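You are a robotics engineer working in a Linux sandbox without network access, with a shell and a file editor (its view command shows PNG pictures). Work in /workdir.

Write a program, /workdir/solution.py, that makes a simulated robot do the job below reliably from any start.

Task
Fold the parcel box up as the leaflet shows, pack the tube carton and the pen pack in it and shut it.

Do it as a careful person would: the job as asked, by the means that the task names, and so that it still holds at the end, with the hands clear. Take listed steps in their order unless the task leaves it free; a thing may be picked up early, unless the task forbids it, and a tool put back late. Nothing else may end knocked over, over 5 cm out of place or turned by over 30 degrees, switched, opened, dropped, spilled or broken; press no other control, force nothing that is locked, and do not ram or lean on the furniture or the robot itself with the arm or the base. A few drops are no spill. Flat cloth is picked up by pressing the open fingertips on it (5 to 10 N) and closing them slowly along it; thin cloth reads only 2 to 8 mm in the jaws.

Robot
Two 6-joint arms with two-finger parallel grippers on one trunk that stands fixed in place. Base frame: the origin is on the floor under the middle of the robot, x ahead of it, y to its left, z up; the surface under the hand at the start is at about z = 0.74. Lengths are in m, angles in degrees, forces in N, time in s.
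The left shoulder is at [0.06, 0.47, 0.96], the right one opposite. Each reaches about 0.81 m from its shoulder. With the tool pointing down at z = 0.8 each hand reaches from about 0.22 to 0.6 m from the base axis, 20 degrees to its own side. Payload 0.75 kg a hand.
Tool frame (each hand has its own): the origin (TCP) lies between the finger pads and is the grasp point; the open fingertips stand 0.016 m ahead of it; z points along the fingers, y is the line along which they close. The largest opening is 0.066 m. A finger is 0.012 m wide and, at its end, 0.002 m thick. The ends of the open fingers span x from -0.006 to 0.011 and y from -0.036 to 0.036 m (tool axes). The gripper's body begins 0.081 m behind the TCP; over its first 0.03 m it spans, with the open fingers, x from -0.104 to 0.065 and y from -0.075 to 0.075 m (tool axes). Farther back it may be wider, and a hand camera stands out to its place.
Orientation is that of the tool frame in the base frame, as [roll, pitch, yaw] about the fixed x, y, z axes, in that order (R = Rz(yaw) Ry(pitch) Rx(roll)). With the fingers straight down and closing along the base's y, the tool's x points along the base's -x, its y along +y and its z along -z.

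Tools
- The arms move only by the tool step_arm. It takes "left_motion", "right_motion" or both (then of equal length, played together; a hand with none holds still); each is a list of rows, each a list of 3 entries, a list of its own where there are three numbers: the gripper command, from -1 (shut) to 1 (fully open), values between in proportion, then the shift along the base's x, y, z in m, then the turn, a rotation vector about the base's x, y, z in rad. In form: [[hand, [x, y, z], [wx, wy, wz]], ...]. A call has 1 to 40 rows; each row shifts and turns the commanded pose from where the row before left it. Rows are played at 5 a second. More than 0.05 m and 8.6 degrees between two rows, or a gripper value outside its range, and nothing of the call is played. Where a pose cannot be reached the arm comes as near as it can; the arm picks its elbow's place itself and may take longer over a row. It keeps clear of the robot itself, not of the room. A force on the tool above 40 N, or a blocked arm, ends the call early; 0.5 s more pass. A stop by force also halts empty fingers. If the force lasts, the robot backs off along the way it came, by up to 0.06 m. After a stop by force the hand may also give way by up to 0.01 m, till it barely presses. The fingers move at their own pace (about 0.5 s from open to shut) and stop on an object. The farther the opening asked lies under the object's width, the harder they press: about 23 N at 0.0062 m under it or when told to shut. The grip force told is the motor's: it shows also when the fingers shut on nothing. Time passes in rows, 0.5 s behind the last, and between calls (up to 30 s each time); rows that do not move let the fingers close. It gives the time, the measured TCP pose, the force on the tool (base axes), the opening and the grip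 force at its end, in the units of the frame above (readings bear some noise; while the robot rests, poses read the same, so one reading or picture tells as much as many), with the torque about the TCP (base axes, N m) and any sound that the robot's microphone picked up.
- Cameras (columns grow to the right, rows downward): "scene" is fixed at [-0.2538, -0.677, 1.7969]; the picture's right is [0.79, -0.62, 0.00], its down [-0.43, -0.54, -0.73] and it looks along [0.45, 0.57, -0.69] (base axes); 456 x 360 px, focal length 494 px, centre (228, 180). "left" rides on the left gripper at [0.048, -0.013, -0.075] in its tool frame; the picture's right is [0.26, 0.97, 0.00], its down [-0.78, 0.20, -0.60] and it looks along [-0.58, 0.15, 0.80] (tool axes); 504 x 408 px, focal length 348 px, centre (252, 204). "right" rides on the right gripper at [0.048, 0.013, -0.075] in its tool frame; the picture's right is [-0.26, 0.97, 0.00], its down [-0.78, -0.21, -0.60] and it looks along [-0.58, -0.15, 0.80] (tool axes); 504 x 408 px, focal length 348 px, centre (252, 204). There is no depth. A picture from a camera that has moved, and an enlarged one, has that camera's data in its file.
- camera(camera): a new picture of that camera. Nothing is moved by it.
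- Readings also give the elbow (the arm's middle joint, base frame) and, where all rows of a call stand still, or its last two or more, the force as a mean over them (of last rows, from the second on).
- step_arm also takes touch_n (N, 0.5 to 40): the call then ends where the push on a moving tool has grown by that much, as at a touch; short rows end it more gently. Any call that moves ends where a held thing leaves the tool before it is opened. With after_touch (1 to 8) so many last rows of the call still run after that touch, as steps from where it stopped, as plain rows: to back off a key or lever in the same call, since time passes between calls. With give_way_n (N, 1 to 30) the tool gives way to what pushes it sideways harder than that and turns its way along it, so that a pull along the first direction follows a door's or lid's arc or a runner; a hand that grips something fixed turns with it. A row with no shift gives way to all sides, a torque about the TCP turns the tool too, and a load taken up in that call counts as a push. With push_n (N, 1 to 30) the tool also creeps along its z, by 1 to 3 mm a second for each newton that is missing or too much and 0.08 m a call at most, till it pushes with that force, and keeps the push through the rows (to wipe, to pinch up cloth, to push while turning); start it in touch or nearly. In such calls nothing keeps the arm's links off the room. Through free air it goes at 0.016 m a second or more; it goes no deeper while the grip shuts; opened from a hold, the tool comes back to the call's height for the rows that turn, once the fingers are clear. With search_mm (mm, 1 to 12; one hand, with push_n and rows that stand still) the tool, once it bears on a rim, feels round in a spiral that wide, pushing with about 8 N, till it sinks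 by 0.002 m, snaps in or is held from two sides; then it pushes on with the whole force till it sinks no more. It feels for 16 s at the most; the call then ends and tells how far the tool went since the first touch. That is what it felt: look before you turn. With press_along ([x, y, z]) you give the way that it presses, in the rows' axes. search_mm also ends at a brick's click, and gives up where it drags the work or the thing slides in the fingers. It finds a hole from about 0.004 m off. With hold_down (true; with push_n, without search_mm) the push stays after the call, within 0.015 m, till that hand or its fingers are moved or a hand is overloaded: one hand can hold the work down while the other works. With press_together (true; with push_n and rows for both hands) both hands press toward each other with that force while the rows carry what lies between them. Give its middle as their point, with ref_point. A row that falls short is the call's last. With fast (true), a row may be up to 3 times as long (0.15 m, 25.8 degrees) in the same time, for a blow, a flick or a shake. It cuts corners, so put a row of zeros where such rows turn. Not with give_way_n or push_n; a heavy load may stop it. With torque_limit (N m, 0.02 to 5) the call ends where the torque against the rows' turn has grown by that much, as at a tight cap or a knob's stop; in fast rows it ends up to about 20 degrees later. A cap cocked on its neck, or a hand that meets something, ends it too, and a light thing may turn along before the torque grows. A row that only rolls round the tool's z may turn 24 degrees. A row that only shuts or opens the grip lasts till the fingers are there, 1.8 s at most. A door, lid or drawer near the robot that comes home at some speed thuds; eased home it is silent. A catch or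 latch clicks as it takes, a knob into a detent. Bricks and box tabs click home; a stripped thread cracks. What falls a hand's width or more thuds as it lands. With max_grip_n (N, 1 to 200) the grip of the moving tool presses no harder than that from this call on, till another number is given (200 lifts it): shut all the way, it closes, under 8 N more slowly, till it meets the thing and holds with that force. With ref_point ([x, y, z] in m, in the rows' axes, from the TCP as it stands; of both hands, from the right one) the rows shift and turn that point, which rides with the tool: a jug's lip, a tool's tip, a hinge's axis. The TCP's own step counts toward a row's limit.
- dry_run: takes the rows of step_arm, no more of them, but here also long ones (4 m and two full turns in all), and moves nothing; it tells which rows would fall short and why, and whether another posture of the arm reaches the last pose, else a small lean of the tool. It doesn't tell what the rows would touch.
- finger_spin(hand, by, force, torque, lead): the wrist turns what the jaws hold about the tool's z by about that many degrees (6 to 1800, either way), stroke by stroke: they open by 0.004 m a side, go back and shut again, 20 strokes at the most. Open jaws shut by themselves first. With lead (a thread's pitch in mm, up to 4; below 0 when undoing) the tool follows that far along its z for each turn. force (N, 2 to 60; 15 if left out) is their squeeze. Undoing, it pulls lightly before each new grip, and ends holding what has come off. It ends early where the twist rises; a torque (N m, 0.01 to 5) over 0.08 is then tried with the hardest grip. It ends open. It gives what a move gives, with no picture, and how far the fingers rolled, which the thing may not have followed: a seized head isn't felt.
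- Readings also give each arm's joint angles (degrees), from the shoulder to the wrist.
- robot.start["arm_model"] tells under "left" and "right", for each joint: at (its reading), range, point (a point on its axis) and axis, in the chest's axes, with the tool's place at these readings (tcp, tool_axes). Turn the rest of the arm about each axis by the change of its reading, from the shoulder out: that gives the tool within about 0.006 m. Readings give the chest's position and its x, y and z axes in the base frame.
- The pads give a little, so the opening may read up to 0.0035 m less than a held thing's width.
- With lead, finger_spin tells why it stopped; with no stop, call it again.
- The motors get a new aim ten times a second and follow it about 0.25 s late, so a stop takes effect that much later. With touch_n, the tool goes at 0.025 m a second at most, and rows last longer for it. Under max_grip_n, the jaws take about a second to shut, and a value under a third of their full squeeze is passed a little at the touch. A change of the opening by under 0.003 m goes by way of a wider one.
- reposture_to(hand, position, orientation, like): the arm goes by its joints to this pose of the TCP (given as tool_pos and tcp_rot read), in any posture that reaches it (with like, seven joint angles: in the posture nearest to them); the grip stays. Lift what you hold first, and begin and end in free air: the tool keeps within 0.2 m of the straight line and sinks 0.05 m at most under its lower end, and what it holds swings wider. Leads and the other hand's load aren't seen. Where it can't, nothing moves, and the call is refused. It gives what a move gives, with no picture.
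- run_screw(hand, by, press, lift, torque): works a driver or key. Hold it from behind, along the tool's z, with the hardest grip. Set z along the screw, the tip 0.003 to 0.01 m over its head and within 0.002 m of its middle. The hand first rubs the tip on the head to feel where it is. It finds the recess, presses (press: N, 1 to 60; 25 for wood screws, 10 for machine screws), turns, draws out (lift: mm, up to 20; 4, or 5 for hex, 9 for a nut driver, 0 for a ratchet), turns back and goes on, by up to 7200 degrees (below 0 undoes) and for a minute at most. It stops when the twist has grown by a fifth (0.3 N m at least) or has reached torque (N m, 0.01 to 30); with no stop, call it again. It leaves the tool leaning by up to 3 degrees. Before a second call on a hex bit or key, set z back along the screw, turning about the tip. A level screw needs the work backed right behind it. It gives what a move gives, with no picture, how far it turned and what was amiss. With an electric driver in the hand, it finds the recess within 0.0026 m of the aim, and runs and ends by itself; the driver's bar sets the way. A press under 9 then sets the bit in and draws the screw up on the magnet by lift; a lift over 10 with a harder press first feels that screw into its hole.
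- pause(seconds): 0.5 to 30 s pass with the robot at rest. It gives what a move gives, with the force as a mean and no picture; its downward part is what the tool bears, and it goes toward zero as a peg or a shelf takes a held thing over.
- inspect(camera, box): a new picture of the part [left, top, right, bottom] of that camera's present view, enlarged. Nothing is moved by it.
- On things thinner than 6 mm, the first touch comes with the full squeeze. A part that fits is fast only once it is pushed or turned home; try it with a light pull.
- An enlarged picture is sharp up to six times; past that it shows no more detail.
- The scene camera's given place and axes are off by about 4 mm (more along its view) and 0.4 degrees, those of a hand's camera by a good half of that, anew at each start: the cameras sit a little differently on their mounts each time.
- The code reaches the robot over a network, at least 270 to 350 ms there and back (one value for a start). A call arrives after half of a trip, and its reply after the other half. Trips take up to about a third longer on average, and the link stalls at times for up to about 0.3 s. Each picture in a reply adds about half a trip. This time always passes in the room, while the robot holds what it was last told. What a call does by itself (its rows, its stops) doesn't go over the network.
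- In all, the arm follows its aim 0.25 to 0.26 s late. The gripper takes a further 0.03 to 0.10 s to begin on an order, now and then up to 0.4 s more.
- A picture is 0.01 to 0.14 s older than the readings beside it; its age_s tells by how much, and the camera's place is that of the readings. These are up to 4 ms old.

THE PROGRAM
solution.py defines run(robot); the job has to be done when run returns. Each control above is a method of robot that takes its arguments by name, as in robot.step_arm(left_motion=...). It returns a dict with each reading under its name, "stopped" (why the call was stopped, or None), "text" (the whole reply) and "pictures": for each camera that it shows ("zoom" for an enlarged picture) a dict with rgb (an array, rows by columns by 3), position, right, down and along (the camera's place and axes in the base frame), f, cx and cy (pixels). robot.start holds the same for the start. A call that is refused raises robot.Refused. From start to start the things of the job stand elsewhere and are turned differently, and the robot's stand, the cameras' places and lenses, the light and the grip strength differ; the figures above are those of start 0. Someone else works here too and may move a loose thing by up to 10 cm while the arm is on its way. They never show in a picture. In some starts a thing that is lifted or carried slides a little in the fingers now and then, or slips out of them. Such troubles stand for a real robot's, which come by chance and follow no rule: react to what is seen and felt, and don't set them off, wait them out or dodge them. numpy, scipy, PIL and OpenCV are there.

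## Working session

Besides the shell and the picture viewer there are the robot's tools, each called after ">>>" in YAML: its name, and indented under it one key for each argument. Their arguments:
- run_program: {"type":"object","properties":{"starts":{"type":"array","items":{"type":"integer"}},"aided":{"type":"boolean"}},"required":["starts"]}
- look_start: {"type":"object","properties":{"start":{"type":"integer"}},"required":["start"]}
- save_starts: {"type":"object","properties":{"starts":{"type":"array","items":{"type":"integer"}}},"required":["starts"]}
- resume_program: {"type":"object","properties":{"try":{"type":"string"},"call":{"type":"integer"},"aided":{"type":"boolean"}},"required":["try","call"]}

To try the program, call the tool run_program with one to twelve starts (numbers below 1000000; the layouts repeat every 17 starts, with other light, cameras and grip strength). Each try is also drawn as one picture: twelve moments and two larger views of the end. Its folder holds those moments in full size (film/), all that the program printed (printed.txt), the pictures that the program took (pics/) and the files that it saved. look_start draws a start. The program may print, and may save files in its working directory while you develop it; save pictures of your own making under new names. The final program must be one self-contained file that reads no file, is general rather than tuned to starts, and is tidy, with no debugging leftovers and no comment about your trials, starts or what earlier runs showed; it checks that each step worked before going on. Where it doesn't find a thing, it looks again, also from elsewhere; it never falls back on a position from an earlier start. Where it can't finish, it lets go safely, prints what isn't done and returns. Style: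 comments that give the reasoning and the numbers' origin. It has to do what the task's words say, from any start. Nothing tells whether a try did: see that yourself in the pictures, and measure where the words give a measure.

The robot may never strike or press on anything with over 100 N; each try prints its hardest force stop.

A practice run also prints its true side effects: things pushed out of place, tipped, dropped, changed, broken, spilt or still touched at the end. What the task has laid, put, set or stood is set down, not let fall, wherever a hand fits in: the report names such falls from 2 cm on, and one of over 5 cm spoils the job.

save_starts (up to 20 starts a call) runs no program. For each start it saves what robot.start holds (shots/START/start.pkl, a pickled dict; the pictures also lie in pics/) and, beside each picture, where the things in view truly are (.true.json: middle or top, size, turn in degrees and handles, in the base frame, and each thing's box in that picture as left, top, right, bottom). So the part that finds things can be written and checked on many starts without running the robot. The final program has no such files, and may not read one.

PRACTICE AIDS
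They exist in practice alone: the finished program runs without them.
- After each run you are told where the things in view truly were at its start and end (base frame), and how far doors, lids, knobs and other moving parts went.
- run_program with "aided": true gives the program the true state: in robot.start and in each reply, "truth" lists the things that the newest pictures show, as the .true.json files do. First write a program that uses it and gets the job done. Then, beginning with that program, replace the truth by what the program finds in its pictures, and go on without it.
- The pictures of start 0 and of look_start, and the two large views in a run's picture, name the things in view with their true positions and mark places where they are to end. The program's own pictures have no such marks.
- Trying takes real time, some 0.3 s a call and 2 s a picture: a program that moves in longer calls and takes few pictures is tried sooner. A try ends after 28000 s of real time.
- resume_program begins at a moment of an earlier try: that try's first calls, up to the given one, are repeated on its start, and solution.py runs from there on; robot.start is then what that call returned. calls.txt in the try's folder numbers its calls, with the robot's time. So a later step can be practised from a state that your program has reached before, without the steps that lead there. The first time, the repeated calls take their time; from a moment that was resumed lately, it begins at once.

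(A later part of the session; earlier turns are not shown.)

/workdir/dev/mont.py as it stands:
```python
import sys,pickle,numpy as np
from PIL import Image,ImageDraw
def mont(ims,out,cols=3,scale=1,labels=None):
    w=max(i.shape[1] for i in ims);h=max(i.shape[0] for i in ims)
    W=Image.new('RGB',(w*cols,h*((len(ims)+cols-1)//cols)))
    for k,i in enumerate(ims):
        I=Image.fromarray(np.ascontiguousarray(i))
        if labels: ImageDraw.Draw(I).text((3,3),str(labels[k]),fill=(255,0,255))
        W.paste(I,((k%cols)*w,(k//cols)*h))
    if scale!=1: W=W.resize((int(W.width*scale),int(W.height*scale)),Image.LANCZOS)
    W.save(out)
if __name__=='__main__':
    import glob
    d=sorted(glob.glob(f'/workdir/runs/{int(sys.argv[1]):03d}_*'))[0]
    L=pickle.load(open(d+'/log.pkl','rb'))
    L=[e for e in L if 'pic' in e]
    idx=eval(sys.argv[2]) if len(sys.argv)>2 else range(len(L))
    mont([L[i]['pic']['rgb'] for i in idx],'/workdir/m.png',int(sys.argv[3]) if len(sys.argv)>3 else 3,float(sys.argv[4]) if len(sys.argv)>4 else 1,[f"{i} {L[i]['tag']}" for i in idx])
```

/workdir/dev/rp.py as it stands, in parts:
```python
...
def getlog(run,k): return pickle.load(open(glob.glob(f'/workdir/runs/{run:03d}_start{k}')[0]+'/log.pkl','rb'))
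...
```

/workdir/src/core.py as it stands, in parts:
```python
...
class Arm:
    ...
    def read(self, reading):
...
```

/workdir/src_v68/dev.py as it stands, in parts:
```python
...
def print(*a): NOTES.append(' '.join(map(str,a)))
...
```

```bash
cd /workdir; ls runs/069_start44/pics | tail -5; ls runs/069_start44/pics | wc -l; sed -n '/^== 294/,/^== 335/p' runs/069_start44/notes.txt | cut -c1-260; cd dev; python3 - <<'E'
from rp import *
import pickle
for k in (44,48,51,37,38,42,43,45,49,50,39,41):
    L=getlog(69,k)
    N=open(f'/workdir/runs/069_start{k}/notes.txt').read().splitlines()
    n=next(int(l.split()[0]) for l in N if 'back up' in l)
    out=[]
    for e in L:
        if e['call']!='look' and n-6<=e['n']<=n+1 and e['truth']:
            T={t['name']:t for t in e['truth']}
            g=lambda s: T.get('parcel box '+s,{}).get('now',float('nan'))
            out.append(f"{e['n']}: BW{g('back wall'):.1f} L{g('lid'):.1f} S{g('left side'):.1f},{g('right side'):.1f} E{g('left back ear'):.1f},{g('right back ear'):.1f}")
    print(k,*out[-5:],sep='\n   ')
E
```

```text
550_left.png
551_right.json
551_right.png
559_scene.json
559_scene.png
180
== 294 t=772 raising the back wall: FW=89 WT=89 IW=90 FS=89 FFE=90 FBE=82 NS=89 NFE=90 NBE=81 @0.389,0.068,90 moved [-2.7 -5.  -0.2] err [-1.7 -3.  -0.2] sh 1.00 {}
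309 back up FW=89 WT=89 IW=90 BW=27 LID=96 FS=nan FFE=90 FBE=nan NS=89 NFE=90 NBE=82 @0.388,0.070,90 r [  3.6  -7.8 200.2] F[-2.1 -3.3  0.7] w65.8 l [-95.1  23.1  34.1] F[-0.1  0.3  7.8] w1.7
== 315 t=835 raising the back wall: FW=89 WT=89 IW=90 BW=9 LID=43 FS=89 FFE=90 FBE=82 NS=89 NFE=90 NBE=82 @0.387,0.069,90 moved [-1.6  1.3 -0.4] err [-1.2 -2.7 -0.7] sh 0.91 {'BW': 4}
== 319 t=843 raising the back wall: FW=89 WT=89 IW=90 BW=9 LID=43 FS=89 FFE=90 FBE=82 NS=89 NFE=90 NBE=82 @0.387,0.069,90 moved [-1.4  1.3 -0.2] err [-1.1 -2.7 -0.5] sh 0.62 {'BW': 30, 'LID': 19}
== 322 t=851 raising the back wall: FW=89 WT=89 IW=90 BW=9 LID=43 FS=89 FFE=90 FBE=82 NS=89 NFE=90 NBE=82 @0.387,0.069,90 moved [-3.4  1.3 -0.6] err [-3.1 -2.7 -0.9] sh 0.61 {'BW': 30, 'LID': 20}
326 above FW=89 WT=89 IW=90 BW=9 LID=43 FS=89 FFE=90 FBE=82 NS=89 NFE=90 NBE=82 @0.387,0.069,90 r [  -5.5 -134.1   70.6] F[-3.2 -3.4  0.2] w0.0 l [-2.8 11.9  2.9] F[-1.   1.2 14.9] w0.0
328 laid FW=89 WT=89 IW=90 FS=89 FFE=90 FBE=82 NS=89 NFE=90 NBE=82 @0.388,0.069,90 r [  -9.1 -174.4    2.4] F[-1.  -0.6 18.6] w0.0 l [-3.7 11.7  2.8] F[-0.2  1.6 15.2] w0.0
330 up again FW=89 WT=89 IW=90 BW=2 LID=6 FS=89 FFE=90 FBE=82 NS=89 NFE=90 NBE=82 @0.388,0.069,90 r [  -7.1 -172.1   59.4] F[-0.2 -1.2 -0.7] w0.0 l [-3.7 11.6  2.9] F[-1.8  2.2 17.1] w0.0
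== 335 t=904 folding the wings and the flap: FW=89 WT=89 IW=90 BW=2 LID=6 FS=89 FFE=90 FBE=82 NS=89 NFE=90 NBE=82 @0.387,0.069,90 moved [ 1.8 -0.1  0.4] err [-1.3 -2.8 -0.5] sh 1.00 {'BW': 4}
44
   306: BW0.6 L0.8 Snan,89.1 Enan,81.1
   307: BW1.3 L1.3 Snan,89.1 Enan,81.1
   308: BW2.2 L2.1 Snan,89.1 Enan,81.1
   309: BW26.7 L95.7 Snan,89.1 Enan,82.0
   310: BW9.9 L44.6 S89.0,89.1 E82.3,82.0
48
   319: BW2.4 L2.2 Snan,89.4 Enan,82.0
   320: BW2.4 L2.2 Snan,89.4 Enan,82.0
   321: BW3.1 L3.0 Snan,89.4 Enan,82.0
   322: BW58.0 L63.5 Snan,89.2 Enan,86.9
   323: BW21.4 L28.9 S89.1,89.3 Enan,82.8
51
   341: BW2.0 L2.0 Snan,89.9 Enan,82.2
   342: BW2.4 L2.2 Snan,89.9 Enan,82.2
   343: BW3.1 L3.0 Snan,89.9 Enan,82.2
   344: BW63.7 L56.9 Snan,89.3 Enan,87.5
   345: BW23.8 L26.2 S89.0,89.3 E82.0,83.0
37
   303: BW2.2 L2.1 Snan,89.5 Enan,81.7
   304: BW3.4 L3.2 Snan,89.5 Enan,81.7
   305: BW4.3 L4.0 Snan,89.5 Enan,81.7
   306: BW68.1 L53.4 Snan,89.2 Enan,87.8
   307: BW27.5 L24.0 S89.1,89.3 Enan,82.7
38
   316: BW1.4 L1.5 Snan,89.5 Enan,81.5
   317: BW3.0 L2.8 Snan,89.5 Enan,81.5
   318: BW3.7 L3.5 Snan,89.5 Enan,81.5
   319: BW67.5 L53.3 Snan,89.2 Enan,87.7
   320: BW27.1 L24.1 S89.1,89.2 Enan,82.4
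42
   320: BW2.3 L2.2 Snan,90.2 Enan,82.0
   321: BW2.7 L2.6 Snan,90.2 Enan,82.0
   322: BW3.6 L3.4 Snan,90.2 Enan,82.0
   323: BW78.7 L40.3 Snan,89.4 Enan,88.7
   324: BW32.3 L18.0 S89.0,89.4 Enan,83.9
43
   296: BW1.0 L1.2 Snan,89.1 Enan,82.5
   297: BW1.3 L1.4 Snan,89.2 Enan,82.5
   298: BW2.1 L2.1 Snan,89.2 Enan,82.5
   299: BW89.0 L24.9 Snan,89.2 Enan,89.5
   300: BW36.3 L10.5 S89.0,89.2 Enan,84.4
45
   337: BW1.9 L2.0 Snan,89.5 Enan,81.8
   338: BW2.2 L2.1 Snan,89.5 Enan,81.8
   339: BW3.3 L3.2 Snan,89.5 Enan,81.8
   340: BW87.2 L28.0 Snan,89.1 Enan,89.3
   341: BW35.8 L11.8 S89.1,89.1 Enan,84.2
49
   343: BW0.5 L0.9 S89.2,nan E82.3,nan
   344: BW0.9 L1.0 S89.2,nan E82.3,nan
   345: BW2.3 L2.3 S89.2,nan E82.3,nan
   346: BW85.3 L28.9 S89.1,nan E89.2,nan
   347: BW34.7 L12.5 S89.1,89.1 E84.0,nan
50
   284: BW2.1 L2.2 S89.6,nan E82.5,nan
   285: BW2.5 L2.3 S89.6,nan E82.5,nan
   286: BW3.5 L3.4 S89.6,nan E82.5,nan
   287: BW90.6 L24.3 S89.2,nan E90.1,nan
   288: BW38.7 L7.9 S89.2,89.1 E84.7,nan
39
   319: BW2.1 L2.1 Snan,89.2 Enan,81.4
   320: BW2.5 L2.7 Snan,89.4 Enan,81.4
   321: BW3.4 L3.3 Snan,89.4 Enan,81.4
   322: BW87.4 L27.8 Snan,89.1 Enan,89.3
   323: BW35.8 L11.6 S89.0,89.1 Enan,84.1
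41
   323: BW2.4 L2.3 Snan,89.2 Enan,81.5
   324: BW2.7 L2.6 Snan,89.2 Enan,81.5
   325: BW3.3 L3.2 Snan,89.2 Enan,81.5
   326: BW65.1 L54.0 Snan,89.1 Enan,87.5
   327: BW26.3 L23.7 S89.0,89.1 E82.6,82.2
```

```bash
cd /workdir; cat src/calib.py; cat src/sight.py
```

```text
# The last 22 mm of a finger as the hand cameras show it: its outline in the tool's x and -z,
# and how far its inner and its outer face lie from the pad's plane there, in mm.
FINGER = Slab([(-1.55, -16), (8.15, -16), (14.15, 14), (-12.1, 14)], ([0, 0, 3, 3], [2.45, 2.45, 15.9, 15.9]), 0.7)
FINGER.edges = FINGER.edges[:, FINGER.edges[0, :, 0, 1] < 6]
FINGER.cut = FINGER.cut[:FINGER.edges.shape[1]]
OPEN_FINGERS = Body([(FINGER, np.array([[1, 0, 0], [0, 0, s], [0, -1, 0]]) / 1000, np.array([0, s * WIDEST / 2, 0])) for s in (1, -1)])
OFFSET_SPREAD = np.radians([0.8, 0.5, 0.5, 1.5, 1.5, 3])     # how far the joints read wrong
SURE = 0.85         # the share of a model's outline that lies on edges when the model is right


class Eyes:
    """The hand cameras, and how the arms that carry them read wrong."""

    def __init__(self, rig):
        self.rig, self.sightings, self.mounts = rig, [], {}
        self.edge = 0.0     # x of the table's near edge

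    def views(self, *arms):
        return [View(arm, self.rig.picture(arm.name), self.edge) for arm in arms or self.rig.arms.values()]

    def vantage(self, arm, aim, lean, camera, distance):
        """A waypoint from which the camera has `aim` in the free upper part of its picture.

        `lean` (degrees) and `camera` are given ahead and toward the arm's own side.
        """
        own = np.array([1, np.sign(SHOULDER[arm.name][1]), 1])
        R = tool_axes(-own * np.r_[np.tan(np.radians(lean)), 1], own * np.r_[camera, 0])
        ray = R @ arm.camera_R @ unit([0, -0.33, 1])
        return Way(arm.reachable(aim - ray * distance + R @ ([0, 0, TIP] - arm.camera_p), R), R, WIDEST)

    def check_mount(self, arm, views):
        """How the camera sits on its mount, from where the open fingers are in its pictures."""
        views = [view for view in views if view.arm is arm]
        spread = np.array([0.0015, 0.0015, 0.0027] + [0.0026] * 3)

        def model(x):
            return OPEN_FINGERS, [(arm.camera_p + arm.camera_R @ x[:3], arm.camera_R @ turn(x[3:]))] * len(views)

        fit = Fit(views, [(0.9 - view.light) / 0.55 for view in views], model, spread, (20, 20, 14, 10, 5, 3))
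        # The finger's shape is good to 0.3 mm, however many pictures show it.
        doubt = np.linalg.inv(fit.information + np.diag(spread ** -2)) + np.diag([0.0003 ** 2] * 3 + [0] * 3)
        self.mounts[arm] = fit.x, np.linalg.cholesky(np.linalg.inv(doubt)).T
        arm.mount = fit.x

    def sight(self, view, box, spread):
        """Where a camera stood relative to the flat blank, from the blank's outline in its picture."""
        (p, R), body = view.pose(), Body.of(box)
        fit = Fit([view], [view.tint], lambda x: (body, [(p + x[:3], turn(x[3:]) @ R)]),
                  np.repeat(spread, 3), (30, 30, 20, 20, 12, 8, 5, 3, 3))
        # The play in the joints leaves about 0.4 mm and 0.1 degrees that no offset explains.
        doubt = np.linalg.inv(fit.information + np.eye(6)) + np.diag(np.repeat([0.0004, 0.002], 3) ** 2)
        fit.view, fit.box, fit.pose = view, box.copy(), (p + fit.x[:3], turn(fit.x[3:]) @ R)
        fit.weight = np.linalg.cholesky(np.linalg.inv(doubt)).T
        return fit

    def calibrate(self, box):
        """Solve for the arms' errors and the blank's place that explain all sightings best."""
        arms = list(self.rig.arms.values())

        def misses(x):
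            out = [(x[24:] - box.place) / 0.1]
            for arm, errors in zip(arms, x[:24].reshape(2, 12)):
                mount, weight = self.mounts[arm]
                out += [errors[:6] / OFFSET_SPREAD, weight @ (errors[6:] - mount)]
            for fit in self.sightings:
                p, R = fit.view.pose(x[12 * arms.index(fit.view.arm):][:12])
                back = rot_z(fit.box.place[2] - x[26])
                p = back @ (p - np.r_[x[24:26], 0]) + np.r_[fit.box.place[:2], 0]
                out.append(fit.weight @ np.r_[p - fit.pose[0], turn_vector(back @ R @ fit.pose[1].T)])
            return np.concatenate(out)

        start = np.concatenate([np.r_[arm.offsets, arm.mount] for arm in arms] + [box.place])
        result = least_squares(misses, start, loss="soft_l1", f_scale=2, x_scale=0.01)
        for arm, errors in zip(arms, result.x[:24].reshape(2, 12)):
            arm.correct(errors[:6], errors[6:])
        box.place = result.x[24:]
        return np.linalg.norm(result.fun[27:].reshape(-1, 6), axis=1)

    def find_blank(self, views):
        """The flat blank, from survey pictures. Its two ends are much alike, so both ways round are tried."""
        places = search(views, Box(0, 0, 1), grid(np.arange(0.2, 0.6, 0.02), np.arange(-0.36, 0.37, 0.02), np.radians(np.arange(-175, 180, 10))))
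        tries = []
        for place in places[0], places[np.cos(places[:, 2] - places[0, 2]) < 0][0]:
            steps = np.linspace(-0.03, 0.03, 9)
            box = Box(*search(views, Box(*place), place + grid(steps, steps, 8 * steps))[0])
            fits = [fit for fit in (self.sight(view, box, (0.02, 0.06)) for view in views) if fit.matched > 40 and fit.share > 0.7]
            tries.append((sum(fit.matched for fit in fits), box, fits))
        _, box, self.sightings = max(tries, key=lambda each: each[0])
        return box

    def survey(self, x, y, *arms):
        """Pictures from high up of the table round (x, y) on the left and (x, -y) on the right."""
        arms = arms or self.rig.arms.values()
        self.rig.travel({arm: self.vantage(arm, np.array([x, math.copysign(y, SHOULDER[arm.name][1]), TABLE]), (15, 0), (-1, 0), 0.42)
                         for arm in arms}, 0.2, within=1)
        return self.views(*arms)

    def find_edge(self, views):
        """The table's near edge: the farthest line that runs all across the pictures."""
        xs = np.arange(0.12, 0.36, 0.0025)
        strength = lines_across(views, xs, np.arange(-0.45, 0.45, 0.005))
        self.edge = xs[strength > 0.3].max(initial=0.17) - 0.005

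    def overview(self):
        """Find the flat blank from high up. Gives it and the pictures."""
        views = []
        for x, ys in (0.3, (0.4, 0.16)), (0.4, (0.3, 0.14)):
            for y in ys:
                views += self.survey(x, y)
            for arm in self.rig.arms.values():
                arm.grey = table_grey([view for view in views if view.arm is arm])
            for view in views:
                view.develop(self.edge)
            self.find_edge(views)
            for view in views:
                view.develop(self.edge)
            box = self.find_blank(views)
            if self.sightings:
                return box, views
        raise Trouble("the flat blank is not in sight")

    def start_up(self):
        """Find the blank and calibrate both arms on it. Gives the blank and the survey's pictures."""
        arms = self.rig.arms.values()
        for _ in range(3):
            box, views = self.overview()
            for arm in arms:
                self.check_mount(arm, views)
            misses = self.calibrate(box)
            # Leans and rolls like those of the work, so that each joint's offset shows.
            for lean, camera, distance, reach in (((20, 10), (-1, 0), 0.24, 190), ((0, 0), (0, 1), 0.2, 160), ((-20, 0), (0, 1), 0.2, 160),
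                                                  ((0, 45), (0, 1), 0.33, 160), ((20, 30), (1, 1), 0.33, 160),
                                                  ((0, 45), (0, -1), 0.26, 160), ((0, 45), (-1, 0), 0.22, 200)):
                plans = {}
                for arm in arms:
                    aim = box.at(0, np.sign(SHOULDER[arm.name][1]) * box.flip * reach - 65, 0)
                    way = self.vantage(arm, aim, lean, camera, distance)
                    way.point[0] = np.clip(way.point[0], 0.27, 0.47)    # between the robot's platform and the leaflet
                    if arm.can_take(way):
                        plans[arm] = way
                if plans:
                    self.rig.travel(plans, 0.1, within=1)
                    # A camera may still be 7 degrees off in a new posture; mostly it is under 2.
                    fits = [max((self.sight(view, box, spread) for spread in ((0.008, 0.025), (0.02, 0.07))), key=lambda fit: fit.matched)
                            for view in self.views(*plans)]
                    self.sightings += [fit for fit in fits if fit.matched > 25 and fit.share > 0.7]
                    misses = self.calibrate(box)
            print("calibration", len(misses), np.round(misses, 1), [np.degrees(arm.offsets).round(1) for arm in arms])  # dev
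            # Sightings that are missing or disagree mean that the blank was moved meanwhile.
            if len(misses) >= 13 and misses.max() < 4:
                self.find_edge(views)       # only now do both cameras put it at the same place
                return box, views
            for arm in arms:
                arm.correct(np.zeros(6), arm.mount)
        raise Trouble("the arms could not be calibrated on the blank")

    def fit_box(self, views, box, chains):
        """Fit the box's place and its angles to the pictures.

        `chains` are the panels, each group hinged one to the next, that have just been
        folded. A fold that failed is too far off for its edges to be matched, so these
        are first tried at all angles for where they cover the most card.
        """
        poses, tints = [view.pose() for view in views], [view.tint for view in views]

        def refine(box, spreads):
            def moved(x):
                other = box.copy()
                other.place = box.place + x[:3]
                other.angle.update({name: box.angle[name] + change for name, change in zip(spreads, x[3:])})
                return other

            fit = Fit(views, tints, lambda x: (Body.of(moved(x)), poses), np.r_[0.008, 0.008, 0.04, list(spreads.values())])
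            fit.box, fit.doubts = moved(fit.x), dict(zip(spreads, fit.doubt[3:]))
            return fit

        def score(box, panels):
            """How much card the box covers, and how well the cut edges of these panels show."""
            faces = list(Body.of(box).faces())
            total = sum((view.outline(faces, pose) * view.vote).sum() for view, pose in zip(views, poses))
            if panels:
                body = Body.of(box, panels)
                edges = body.edges[:, body.cut, 0].mean(0)
                total += 30 * sum(np.nansum(sample(contrast, view.project(edges, pose)))
                                  for view, pose, contrast in zip(views, poses, contrasts))
            return total

        meant = refine(box, {}).box
        # The tabs' slots would pass for the edges of ears.
        slots = [np.array([meant.at(s * u, v, CARD) for u, v in ((27, 66), (74, 66), (74, 83), (27, 83))]) for s in (-1, 1)]
        contrasts = [view.contrast * (1 - view.outline(slots, pose)) for view, pose in zip(views, poses)]
        scanned, folded = meant.copy(), sum(chains, ())
        for chain in chains:
            def scan(steps, panels):
                def tried(angles):
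                    scanned.angle.update(zip(chain, angles))
                    return score(scanned, panels)

                tried(max(itertools.product(*steps), key=tried))

            if len(chain) == 1:
                scan([np.arange(-20, 111, 4)], chain)
            else:
                # The first steps are too coarse for the cut edges to tell.
                coarse, fine = (15, np.arange(-16, 17, 4)) if len(chain) == 2 else (30, np.arange(-10, 11, 10))
                scan([np.arange(0, 91, coarse)] * len(chain), ())
                scan([scanned.angle[name] + fine for name in chain], chain)
        spreads = {name: 8 if name in folded else 3 for name, angle in box.angle.items() if abs(angle) > 1 or name in folded}
        fits = [refine(start, spreads) for start in ([meant, scanned] if chains else [meant])]
        return max(fits, key=lambda fit: score(fit.box, folded) + 15 * fit.matched + 100 * (fit is fits[0]))

    def locate(self, views, box, chains, reach=0.13):
        """The best fit of the box to the pictures: where it was, or else anywhere within `reach` and 40 degrees."""
        fit = self.fit_box(views, box, chains)
        if fit.share < SURE:
            moved, steps = box.copy(), np.arange(-reach, reach + 0.001, 0.01)
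            moved.place = search(views, box, box.place + grid(steps, steps, np.radians(np.arange(-40, 41, 5))))[0]
            fit = max(fit, self.fit_box(views, moved, chains), key=lambda fit: fit.matched)
        return fit

# ---------------------------------------------------------------------------
# Seeing
# ---------------------------------------------------------------------------

CARD_TINT = 0.22    # (red - blue) / (red + blue) of the card; the table has 0
CARD_HUE = 0.6      # (green - blue) / (red - blue) of the card; yellow has 0.8, red 0
TABLE_COLOUR, CARD_COLOUR = np.float32([0.9, 0.9, 0.9]), np.float32([0.82, 0.68, 0.49])


def sample(image, pixels):
    """The image's values at the pixels; nan outside it."""
    pixels = np.asarray(pixels, np.float32)
    values = cv2.remap(image, pixels.reshape(-1, pixels.shape[-2], 2), None, cv2.INTER_LINEAR, borderValue=math.nan)
    return values.reshape(pixels.shape[:-1] + image.shape[2:])


def camera_axes(picture):
    return Rotation.from_matrix(np.stack([picture[k] for k in ("right", "down", "along")], 1)).as_matrix()


def table_grey(views):
    """The table's colour in a camera's pictures: the commonest tint there that is nearly grey."""
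    spots = grid(np.arange(0.3, 0.55, 0.005), np.arange(-0.5, 0.5, 0.005), [TABLE])
    rgb = np.vstack([sample(view.rgb * view.arm.grey * view.open[..., None], view.project(spots)) for view in views])
    rgb = rgb[rgb.min(1) > 0]
    tint = np.log(rgb[:, 0] / rgb[:, 2])
    counts, bounds = np.histogram(tint, 25, (-0.25, 0.25))
    grey = np.median(rgb[np.abs(tint - bounds[counts.argmax()] - 0.01) < 0.03], 0)
    return grey / grey.mean()


def grid(xs, ys, zs):
    return np.stack(np.meshgrid(xs, ys, zs), -1).reshape(-1, 3)


class View:
    """A picture of a hand camera: where it was taken, what is card in it and what the hands hide."""

    def __init__(self, arm, picture, edge):
        self.arm, self.q, self.picture = arm, arm.q.copy(), picture
        self.read_p, self.read_R = np.array(picture["position"]), camera_axes(picture)
        self.f, self.centre = picture["f"], np.array([picture["cx"], picture["cy"]]) - 0.5
        self.develop(edge)

    def develop(self, edge):
        rgb = cv2.GaussianBlur((self.picture["rgb"] / self.arm.grey).astype(np.float32), (0, 0), 0.7)
        # The exposure changes; table and card are about equally light and fill most of a picture.
        self.rgb = rgb / np.float32(np.percentile(rgb.mean(2), 75))
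        red, green, blue = cv2.split(self.rgb)
        self.light = (red + green + blue) / 3
        self.tint = (red - blue) / np.maximum(red + blue, 1.1) / CARD_TINT
        # The hands are black: under half as light as the table, and not tinted like shaded card.
        dark = ((self.light < 0.5) & (self.tint < 0.35)).astype(np.uint8)
        hidden = cv2.dilate(cv2.morphologyEx(dark, cv2.MORPH_OPEN, np.ones((7, 7), np.uint8)), np.ones((7, 7), np.uint8))
        self.open = np.where(hidden, np.nan, 1).astype(np.float32)
        card = (np.abs(self.tint - 1.3) < 0.9) & (np.abs(green - blue - CARD_HUE * (red - blue)) < 0.17 * (red - blue))
        self.vote = np.where(hidden, 0, 2 * card - 1).astype(np.float32)    # card 1, hidden 0, anything else -1
        self.tint *= self.open
        # Cut edges are dark and standing panels shaded: that shows them against the card behind them.
        contrast = cv2.morphologyEx(self.light, cv2.MORPH_GRADIENT, np.ones((5, 5), np.uint8))
        self.contrast = np.clip(contrast / 0.3, 0, 1) * self.open
        # The floor may have the card's colour: beyond the table's edge, that counts for nothing.
        p, R = self.pose()
        rows, columns = np.indices(card.shape)
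        rays = np.dstack([(np.dstack([columns, rows]) - self.centre) / self.f, np.ones(card.shape)]) @ R.T
        self.vote[card & ((edge - p[0]) * -rays[..., 2] > (p[2] - TABLE) * rays[..., 0])] = 0

    def pose(self, errors=None):
        """The camera's true position and axes, given the arm's six joint offsets and six mounting errors."""
        errors = np.r_[self.arm.offsets, self.arm.mount] if errors is None else errors
        p0, R0 = forward(self.arm.name, self.q)
        p1, R1 = forward(self.arm.name, self.q + errors[:6])
        R = R1 @ R0.T @ self.read_R
        return p1 + R1 @ R0.T @ (self.read_p - p0) + R @ errors[6:9], R @ turn(errors[9:])

    def project(self, points, pose=None):
        p, R = pose or self.pose()
        ahead = (points - p) @ R
        return self.centre + self.f * ahead[..., :2] / np.maximum(ahead[..., 2:], 0.005)

    def outline(self, faces, pose):
        """Which pixels a body made of these polygons covers."""
        mask = np.zeros(self.light.shape, np.uint8)
        for face in faces:
            cv2.fillPoly(mask, [np.clip(self.project(face, pose) * 8, -4e4, 4e4).round().astype(np.int32)], 1, shift=3)
        return mask.astype(np.float32)


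class Slab:
    """A flat prism: a panel of the box, or a pack. Lengths in mm."""

    def __init__(self, outline, heights, spacing=5.0):
        self.corners = np.array([np.c_[outline, np.zeros(len(outline)) + z] for z in heights])
        sides = np.roll(self.corners, -1, 1) - self.corners
        lengths = np.linalg.norm(sides[0], axis=1)
        # Samples along the edges of both faces, each a pair of points 1 mm apart.
        self.edges = np.stack([self.corners[:, i, None] + sides[:, i, None] * ((k + 0.5) / count + np.c_[[0, 1]] / length)
                               for i, length in enumerate(lengths)
                               for count in [int(length / spacing + 0.2)] for k in range(count)], 1)
        self.cut = np.zeros(self.edges.shape[1], bool)

    def depth_of(self, points):
        """How far points lie inside the outline."""
        outline = self.corners[0, :, :2].astype(np.float32)
        return np.array([cv2.pointPolygonTest(outline, (float(u), float(v)), True) for u, v in points[:, :2]])


SLABS = {name: Slab(panel[3], (0, CARD)) for name, panel in PANELS.items()}
for _slab in SLABS.values():
    _slab.cut = np.all([other.depth_of(_slab.edges[0, :, 0]) < -0.3 for other in SLABS.values() if other is not _slab], 0)


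class Body:
    """Slabs placed in the base frame, given as (slab, R, t): a slab's point X is at R X + t."""

    def __init__(self, parts):
        self.parts = parts
        # Indexed by the face (lower or upper), the sample, and its two points.
        self.edges = np.concatenate([slab.edges @ R.T + t for slab, R, t in parts], 1)
        self.cut = np.concatenate([slab.cut for slab, _, _ in parts])

    @classmethod
    def of(cls, box, panels=PANELS):
        origin, axes = box.at(0, 0, 0), box.axes / 1000
        return cls([(SLABS[name], axes @ R, origin + axes @ t) for name in panels for R, t in [box.frame(name)]])

    def faces(self):
        for slab, R, t in self.parts:
            low, high = slab.corners @ R.T + t
            yield from [low, high] + [np.array([low[i - 1], low[i], high[i], high[i - 1]]) for i in range(len(low))]


def find_edges(view, pose, body, feature, reach):
    """Match the samples on a body's outline to where `feature` falls from 1 to 0 in the picture.

    Gives the samples' indices, their outward normals in the picture and where
    along these the edge lies (nan where none was found), in pixels.
    """
    pixels = view.project(body.edges, pose)
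    at, way = pixels[:, :, 0], pixels[:, :, 1] - pixels[:, :, 0]
    normal = way[..., ::-1] * [1, -1] / (np.linalg.norm(way, axis=-1, keepdims=True) + 1e-9)
    mask = view.outline(body.faces(), pose)
    left, right = sample(mask, at + 1.5 * normal), sample(mask, at - 1.5 * normal)
    normal *= np.sign(right - left)[..., None]
    clear = np.isfinite(sample(feature, at + 3 * normal) + sample(feature, at - 3 * normal))
    outer = (np.abs(left - right) > 0.9) & clear & (sample(mask, at + 5 * normal) == 0)
    index = np.flatnonzero(outer.any(0))
    face = outer[:, index].argmax(0)
    normal = normal[face, index]
    # Where a dark cut edge is in sight, the card's colour ends halfway across it.
    lower, upper = body.edges[:, index, 0]
    which = np.array([face, np.where(body.cut[index], ((pose[0] - upper) * (upper - lower)).sum(1) > 0, face)]), index
    if not len(index):
        return which, normal, np.zeros(0)
    at = at[which].mean(0)
    steps = np.arange(-reach - 2, reach + 2.1, 0.5)
    line = at[:, None] + normal[:, None] * steps[:, None]
    values = np.clip(sample(feature, line), -0.2, 1.2)
    fall = np.nan_to_num(values[:, :-6] - values[:, 6:])
    best = (np.minimum(fall, 0.6) + 0.2 * fall) * np.exp(-0.7 * (steps[3:-3] / reach) ** 2)
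    rows, best = np.arange(len(index))[:, None], best.argmax(1)[:, None]
    near = np.clip(best + np.arange(-4, 5), 0, fall.shape[1] - 1)
    weights = np.maximum(fall[rows, near], 0) ** 3 + 1e-9
    found = (weights * steps[3:-3][near]).sum(1) / weights.sum(1)
    return which, normal, np.where(fall[rows, best][:, 0] > 0.35, (at * normal).sum(1) + found, np.nan)


class Fit:
    """Moves a model till its outline lies on the edges in the pictures.

    `model(x)` gives a Body and the camera pose for each view; x starts at zero
    and is held there by its standard deviations `spread`.
    """

    def __init__(self, views, features, model, spread, reaches=(24, 24, 16, 10, 6, 4, 3)):
        self.x, prior = np.zeros(len(spread)), np.diag(1 / np.square(spread))
        for reach in reaches:
            body, poses = model(self.x)
            matches = [find_edges(view, pose, body, feature, reach) for view, pose, feature in zip(views, poses, features)]

            def misses(x):
                body, poses = model(x)
                points = body.edges[:, :, 0]
                return np.concatenate([(view.project(points[which].mean(0), pose) * normal).sum(1) - found
                                       for view, pose, (which, normal, found) in zip(views, poses, matches)])

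            miss, start = misses(self.x), self.x
            slope = np.stack([misses(self.x + step) - miss for step in np.diag(spread) * 1e-3], 1) / spread * 1e3
            slope, first, scale = slope[~np.isnan(miss)], miss[~np.isnan(miss)], max(reach / 4, 0.8)
            for _ in range(8):
                left = first + slope @ (self.x - start)
                # Neighbouring samples err alike, so each counts as a ninth.
                weight = 1 / (1 + (left / scale) ** 2) ** 2 / (3 * scale) ** 2
                self.information = slope.T @ (slope * weight[:, None])
                self.x = self.x - np.linalg.solve(self.information + prior, slope.T @ (weight * left) + prior @ self.x)
        self.doubt = np.sqrt(np.diag(np.linalg.inv(self.information + prior)))
        self.matched = int((np.abs(left) < 1.5).sum())
        self.share = self.matched / max(len(miss), 1)


def search(views, box, places):
    """Of the given (x, y, heading), those where the box covers card and has bare table round it, best first."""
    body, origin, axes = Body.of(box), box.at(0, 0, 0), box.axes
    spots = grid(np.arange(-120, 121, 24), np.arange(-300, 181, 24), [CARD / 2])
    inside = (np.vstack([spots[slab.depth_of(spots) > 0] @ R.T + t for slab, R, t in body.parts]) - origin) @ axes
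    shadow = np.zeros((200, 200), np.uint8)       # the footprint, at 5 mm a pixel
    for face in body.faces():
        cv2.fillPoly(shadow, [(((face - origin) @ axes)[:, :2] * 200 + 100).astype(np.int32)], 1)
    rim = max(cv2.findContours(cv2.dilate(shadow, np.ones((7, 7), np.uint8)), cv2.RETR_EXTERNAL, cv2.CHAIN_APPROX_NONE)[0], key=len)[::4, 0]
    points = np.vstack([inside, np.c_[(rim - 100) / 200, np.zeros(len(rim))]]).astype(np.float32)
    weights = np.r_[np.full(len(inside), 1 / len(inside)), np.full(len(rim), -1 / len(rim))]
    maps = [cv2.blur(view.vote, (9, 9)) for view in views]
    scores = np.zeros(len(places))
    for heading in np.unique(places[:, 2]):
        rows = places[:, 2] == heading
        there = (points @ Box(0, 0, heading).axes.T)[None] + np.c_[places[rows, :2], np.full(rows.sum(), TABLE)][:, None]
        for view, image in zip(views, maps):
            scores[rows] += np.nan_to_num(sample(image, view.project(there))) @ weights
    return places[np.argsort(-scores)]


def from_above(view, xs, ys, height):
    """The picture laid on a level plane `height` above the table: rows along x, columns along y."""
    spots = np.stack(np.meshgrid(xs, ys, [TABLE + height], indexing="ij"), -1)[:, :, 0]
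    pixels = view.project(spots)
    return sample(view.rgb, pixels), sample(view.open, pixels)


def lines_across(views, xs, ys):
    """For each x, how strongly the colour changes there all along y: high at the table's edge."""
    changes = []
    for view in views:
        rgb = from_above(view, xs, ys, 0)[0]
        changes.append(np.abs(np.roll(rgb, 2, 0) - np.roll(rgb, -2, 0)).sum(2))
    changes = np.hstack(changes)
    changes[[0, 1, -2, -1]] = np.nan
    return np.array([np.median(row[np.isfinite(row)]) if np.isfinite(row).sum() > 40 else 0 for row in changes])


class Pack:
    """A thing to be packed: its size in mm, its print, and where it was seen last.

    The print is a list of rectangles (x0, x1, y0, y1) with their colour relative to the table's.
    """

    def __init__(self, name, size, colour, patches):
        self.name, self.size = name, np.array(size) / 1000
        self.patches = [((-size[0] / 2, size[0] / 2, -size[1] / 2, size[1] / 2), colour)] + patches
        self.centre, self.yaw = None, None

    def corners(self):
        return grid([-0.5, 0.5], [-0.5, 0.5], [0]) * self.size @ rot_z(self.yaw).T + np.r_[self.centre, TABLE]

    def painted(self, yaw, step, ground=TABLE_COLOUR):
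        """The pack from above on a plain ground, at `step` metres a pixel, and a mask of it with 10 mm of the ground."""
        half = round((np.linalg.norm(self.size[:2]) / 2 + 0.01) / step)
        across = np.arange(-half, half + 1) * step * 1000
        x = across[:, None] * math.cos(yaw) + across * math.sin(yaw)
        y = across * math.cos(yaw) - across[:, None] * math.sin(yaw)
        image = np.full(x.shape + (3,), ground, np.float32)
        for (x0, x1, y0, y1), colour in self.patches:
            depth = np.minimum(np.minimum(x - x0, x1 - x), np.minimum(y - y0, y1 - y))
            image += np.clip(depth / max(step * 1000, 1.5) + 0.5, 0, 1)[..., None] * (colour - image)
        return image, np.float32((np.abs(x) < 500 * self.size[0] + 10) & (np.abs(y) < 500 * self.size[1] + 10))

    def match(self, views, centre, reach, yaws, step, in_box):
        """The best match of the print within `reach` (x, y) of `centre`: its score up to 1, place and yaw."""
        floor, ground = (CARD / 1000, CARD_COLOUR) if in_box else (0, TABLE_COLOUR)
        rim = len(self.painted(0, step)[0]) // 2
        xs, ys = (middle + step * np.arange(-n - rim, n + rim + 1) for middle, n in zip(centre, (np.array(reach) / step).astype(int)))
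        layers = [from_above(view, xs, ys, floor + self.size[2]) for view in views]
        seen = sum(np.nan_to_num(clear) for _, clear in layers)
        image = (sum(np.nan_to_num(rgb * clear[..., None]) for rgb, clear in layers) + 0.01 * ground) / (seen[..., None] + 0.01)
        # Shadows and glare change the lightness, so the hues count twice as much.
        weigh = np.float32(np.eye(3) - 1 / 6)
        # A faint grain keeps blank parts from matching anything.
        image = np.float32(image @ weigh + 0.02 * (np.indices(seen.shape).sum(0) % 2)[..., None])
        best = (-1, centre, 0)
        for yaw in yaws:
            template, mask = self.painted(yaw, step, ground)
            scores = cv2.matchTemplate(image, template @ weigh, cv2.TM_CCOEFF_NORMED, mask=mask)
            i, j = np.unravel_index(scores.argmax(), scores.shape)
            best = max(best, (scores[i, j], np.array([xs[i + rim], ys[j + rim]]), yaw), key=lambda each: each[0])
        return best

    def find(self, views, centre, reach, in_box=False):
        """Look for the pack in the pictures, and note where it lies if it is there."""
        _, centre, yaw = self.match(views, centre, reach, np.radians(np.arange(0, 360, 8)), 0.003, in_box)
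        self.score, centre, yaw = self.match(views, centre, (0.008, 0.008), yaw + np.radians(np.arange(-8, 9)), 0.0008, in_box)
        found = self.score > 0.46       # other things score up to 0.4, a pack under glare from 0.5 on
        if found:
            self.centre, self.yaw = centre, yaw
        return found


def packs():
    """The tube carton and the pen pack, with their prints as the cameras show them."""
    yellow, red, blue = (1.3, 1.2, 0.2), (1.2, 0.3, 0.28), (0.3, 0.38, 1.05)
    return [Pack("tube carton", (85, 55, 19), (1.3, 1.3, 1.3),
                 [((-35.5, -13.5, -22, -8), yellow), ((-11, 11, -22, -8), red), ((13.5, 35.5, -22, -8), blue)]),
            Pack("pen pack", (142, 40, 18), red,
                 [((17, 64, 6.5, 13), (0.3, 0.25, 0.25)), ((17, 64, -3.2, 3.2), yellow), ((17, 64, -13, -6.5), (0.55, 0.6, 1.2)),
                  ((-62, -7, 0, 8), (1.25, 0.75, 0.7)), ((-62, 5, -12, -8), (1.22, 0.55, 0.5))])]
```

```bash
cd /workdir; cat dev/t.py dev/rp.py; wc -l dev/off*.py; grep -hE "TROUBLE|STOPPED|rocked" runs/069_start*/notes.txt | cut -c1-200; grep -E "88/112" runs/069_start*/notes.txt | sed -E 's/(FS|FFE|NS|NFE|FBE|NBE)=(8[0-9]|9[0-9]|nan) //g' | cut -c1-200; grep -E "dragged" runs/069_start*/notes.txt | grep -oE "F\[[^]]*\]" | tr -d 'F[]' | awk '{if($3>m)m=$3} END{print "max drag Fz",m}'
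```

```text
"""offline reach/clearance of the whole flow: python3 t.py '[(x,y,heading,edge,dx,dy,dh)]' [v]"""
import sys; sys.path.insert(0,'/workdir/dev')
from off import *
import pickle
G=load(['core','box','sight','calib','fold','job']); G['print']=lambda *a:None
st=pickle.load(open('/workdir/shots/1/start.pkl','rb'))
Job=G['Job']; mode=sys.argv[2] if len(sys.argv)>2 else ''
for x,y,h,edge,dx,dy,dh in eval(sys.argv[1]):
    def Mk(rig,box): j=Job(rig); j.box=box; return j
    G['Mk']=Mk; J=make(G,x,y,np.float64(h),cls='Mk',verbose='q' not in mode); rig=J.rig; J.eyes.edge=edge; show=J.tell; J.tell=lambda tag,*a:print(J.stage,tag) if 'TROUBLE' in tag else show('     '+tag[:10]) if 't' in mode else None
    for n,a in rig.arms.items():
        r=G['Arm'](n,st); a.camera_p,a.camera_R=r.camera_p,r.camera_R
    rig.reply={'text':''}; J.eyes.views=lambda *a:[]
    def look(least=None,chains=None):
        show(J.stage[:10]+' '+','.join(least or {})[:9])
        vp=J.viewpoints(); next(vp)
        if '2' in mode: next(vp)
        if 'v' in mode: show('   look')
        return True
    J.look=look
    def bring(x,y,old=J.bring):
        goal=np.array([x+dx,(y+dy)*J.box.flip,(np.pi/2+dh)*J.box.flip])
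        if np.abs(J.box.place-goal).max()>1e-6:
            with J.attempt(): (J.slide if J.box.angle['front']>80 else J.drag)(goal)
            J.box.place=goal; look()
    J.bring=bring
    for p,c,yw in zip(J.packs,((.35,.33),(.44,-.35)),(-1.1,.8)):
        p.centre=np.array(c); p.yaw=yw; p.score=1; p.find=lambda *a,**k:True
    J.spotted=lambda *a:None
    J.eyes.start_up=lambda:(J.box,[])
    def pick(pack,old=J.pick):
        mv=rig.move
        def m(plans,*a):
            mv(plans,*a)
            for arm in plans:
                if arm.opening==0: arm.width=pack.size[1]
        rig.move=m; arm=old(pack); rig.move=mv; J.held=pack; return arm
    J.pick=pick
    seat=J.seat_tabs
    def seat_tabs(f): seat(f); rig.clicks+=2
    J.seat_tabs=seat_tabs
    print(x,y,h,edge,dx,dy,dh)
    for name,step in J.steps():
        J.stage=name
        try: step()
        except G['Trouble'] as e: print('TROUBLE',name,e)
    J.park(); show('park')
"""replay helpers: load src files and a run's log"""
import sys,pickle,glob,numpy as np,time
sys.path.insert(0,'/workdir/dev')
from mont import mont
def load(files,G=None):
    G={} if G is None else G
    exec(compile(''.join(open(f'/workdir/src/{f}.py').read() for f in files),'src','exec'),G); return G
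def getlog(run,k): return pickle.load(open(glob.glob(f'/workdir/runs/{run:03d}_start{k}')[0]+'/log.pkl','rb'))
class Rb: pass
def mkrig(G,k,start=None):
    rb=Rb(); rb.start=start or pickle.load(open(f'/workdir/shots/{k}/start.pkl','rb')); return G['Rig'](rb)
def view_of(G,rig,e):
    a=rig.arms[e['cam']]; a.read(e['read']); v=G['View'](a,e['pic'],getattr(rig,'edge',0)); v.pic=e['pic']; v.e=e; return v
def known(L):
    K={}
    for e in L:
        for t in e['truth'] or []: K[t['name']]=t
    return K
def overlay(G,v,body,pose=None,feature=None,im=None,reach=4):
    import cv2
    pose=pose or v.pose(); im=v.pic['rgb'].copy() if im is None else im
    w,n,f=G['find_edges'](v,pose,body,v.tint if feature is None else feature,reach)
    q=v.project(body.edges[:,:,0][w].mean(0),pose); m=(q*n).sum(1)-f
    for p,d in zip(q,m): cv2.circle(im,(int(round(p[0])),int(round(p[1]))),1,(0,200,0) if abs(d)<1.5 else (255,0,255),-1)
    return im
def calibrated(G,k,run=63):
    L=getlog(run,k); rig=mkrig(G,k); C,pl=pickle.load(open('/workdir/cal63.pkl','rb'))[k]
    for n,a in rig.arms.items(): a.offsets,a.mount,a.grey=C[n]
    return L,rig,[view_of(G,rig,e) for e in L if 'pic' in e],pl
69 dev/off.py
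STOPPED 259 stopped in row 3 (left hand): the held thing left the tool; the commanded pose is now the 
264 rocked FW=90 WT=76 IW=104 FS=89 FFE=90 FBE=82 NS=90 NFE=90 NBE=82 @0.358,0.022,89 l [ 1.9 78.8 12.8] F[-1.8  1.9  0.1] w8.3
STOPPED 277 stopped in row 2 (left hand): the held thing left the tool; the commanded pose is now the 
275 rocked FW=90 WT=74 IW=106 FS=90 FFE=90 FBE=81 NS=90 NFE=90 NBE=82 @0.355,0.026,-270 l [ 5.4 77.6 11.9] F[-1.3  1.6  2.2] w8.3
STOPPED 252 stopped in row 2 (left hand): the held thing left the tool; the commanded pose is now the 
STOPPED 253 stopped in row 2 (left hand): the held thing left the tool; the commanded pose is now the 
257 rocked FW=90 WT=77 IW=103 FS=89 FFE=90 FBE=82 NS=89 NFE=90 NBE=83 @0.373,0.029,90 l [ 0.7 80.4 10.4] F[-1.9  2.6 -0.5] w8.4
STOPPED 300 stopped in row 2 (right hand): the held thing left the tool; the commanded pose is now the
246 rocked FW=90 WT=73 IW=107 FS=89 FFE=90 FBE=83 NS=90 NFE=90 NBE=83 @0.361,-0.030,-91 r [ 3.9 78.2 10. ] F[-2.2  3.8  1.1] w8.1
runs/069_start37/notes.txt:256 88/112 FW=87 WT=94 IW=19 @0.359,0.023,89 l [ 1.7 68.  33.7] F[-2.9  5.1 14.9] w39.5
runs/069_start38/notes.txt:271 88/112 FW=84 WT=92 IW=18 @0.355,0.023,-270 l [ 4.8 67.4 38.1] F[-5.5  8.3 20.6] w39.5
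runs/069_start39/notes.txt:273 88/112 FW=87 WT=94 IW=16 @0.366,0.028,90 l [ 0.2 65.3 36.4] F[-2.6  4.6 16.2] w39.7
runs/069_start41/notes.txt:276 88/112 FW=86 WT=94 IW=15 @0.351,0.031,-268 l [11.5 61.6 36.3] F[-3.4  5.6 17.8] w39.6
runs/069_start42/notes.txt:268 88/112 FW=91 WT=99 IW=20 @0.356,0.024,-270 l [ 4.2 66.8 30.5] F[-1.6  2.1  7.8] w40.0
runs/069_start43/notes.txt:248 88/112 FW=85 WT=94 IW=15 @0.375,0.024,-270 l [-0.1 71.6 36.5] F[-5.   8.7 18.5] w39.3
runs/069_start44/notes.txt:257 88/112 FW=85 WT=93 IW=15 FFE=100 @0.363,0.023,89 l [ 0.9 64.1 37.7] F[-4.4  6.4 19.1] w39.3
runs/069_start45/notes.txt:291 88/112 FW=86 WT=94 IW=16 @0.354,0.027,-269 l [ 5.5 63.5 34.5] F[-3.   6.1 17.7] w39.4
runs/069_start48/notes.txt:275 88/112 FW=85 WT=92 IW=19 @0.357,0.018,89 l [ 1.4 68.6 38.2] F[-5.5  7.7 19.3] w39.0
runs/069_start49/notes.txt:296 88/112 FW=84 WT=92 IW=16 FFE=100 @0.352,-0.026,-90 r [ 6.7 67.6 38.5] F[-6.   9.2 21.3] w39.1
runs/069_start50/notes.txt:239 88/112 FW=86 WT=93 IW=17 @0.363,-0.026,-91 r [ 3.8 66.3 35.5] F[-3.3  5.5 15.7] w39.6
runs/069_start51/notes.txt:285 88/112 FW=89 WT=93 IW=15 @0.371,0.025,-269 l [-6.2 68.1 35.9] F[-2.7  5.3 16.3] w39.4
max drag Fz 18.8
```

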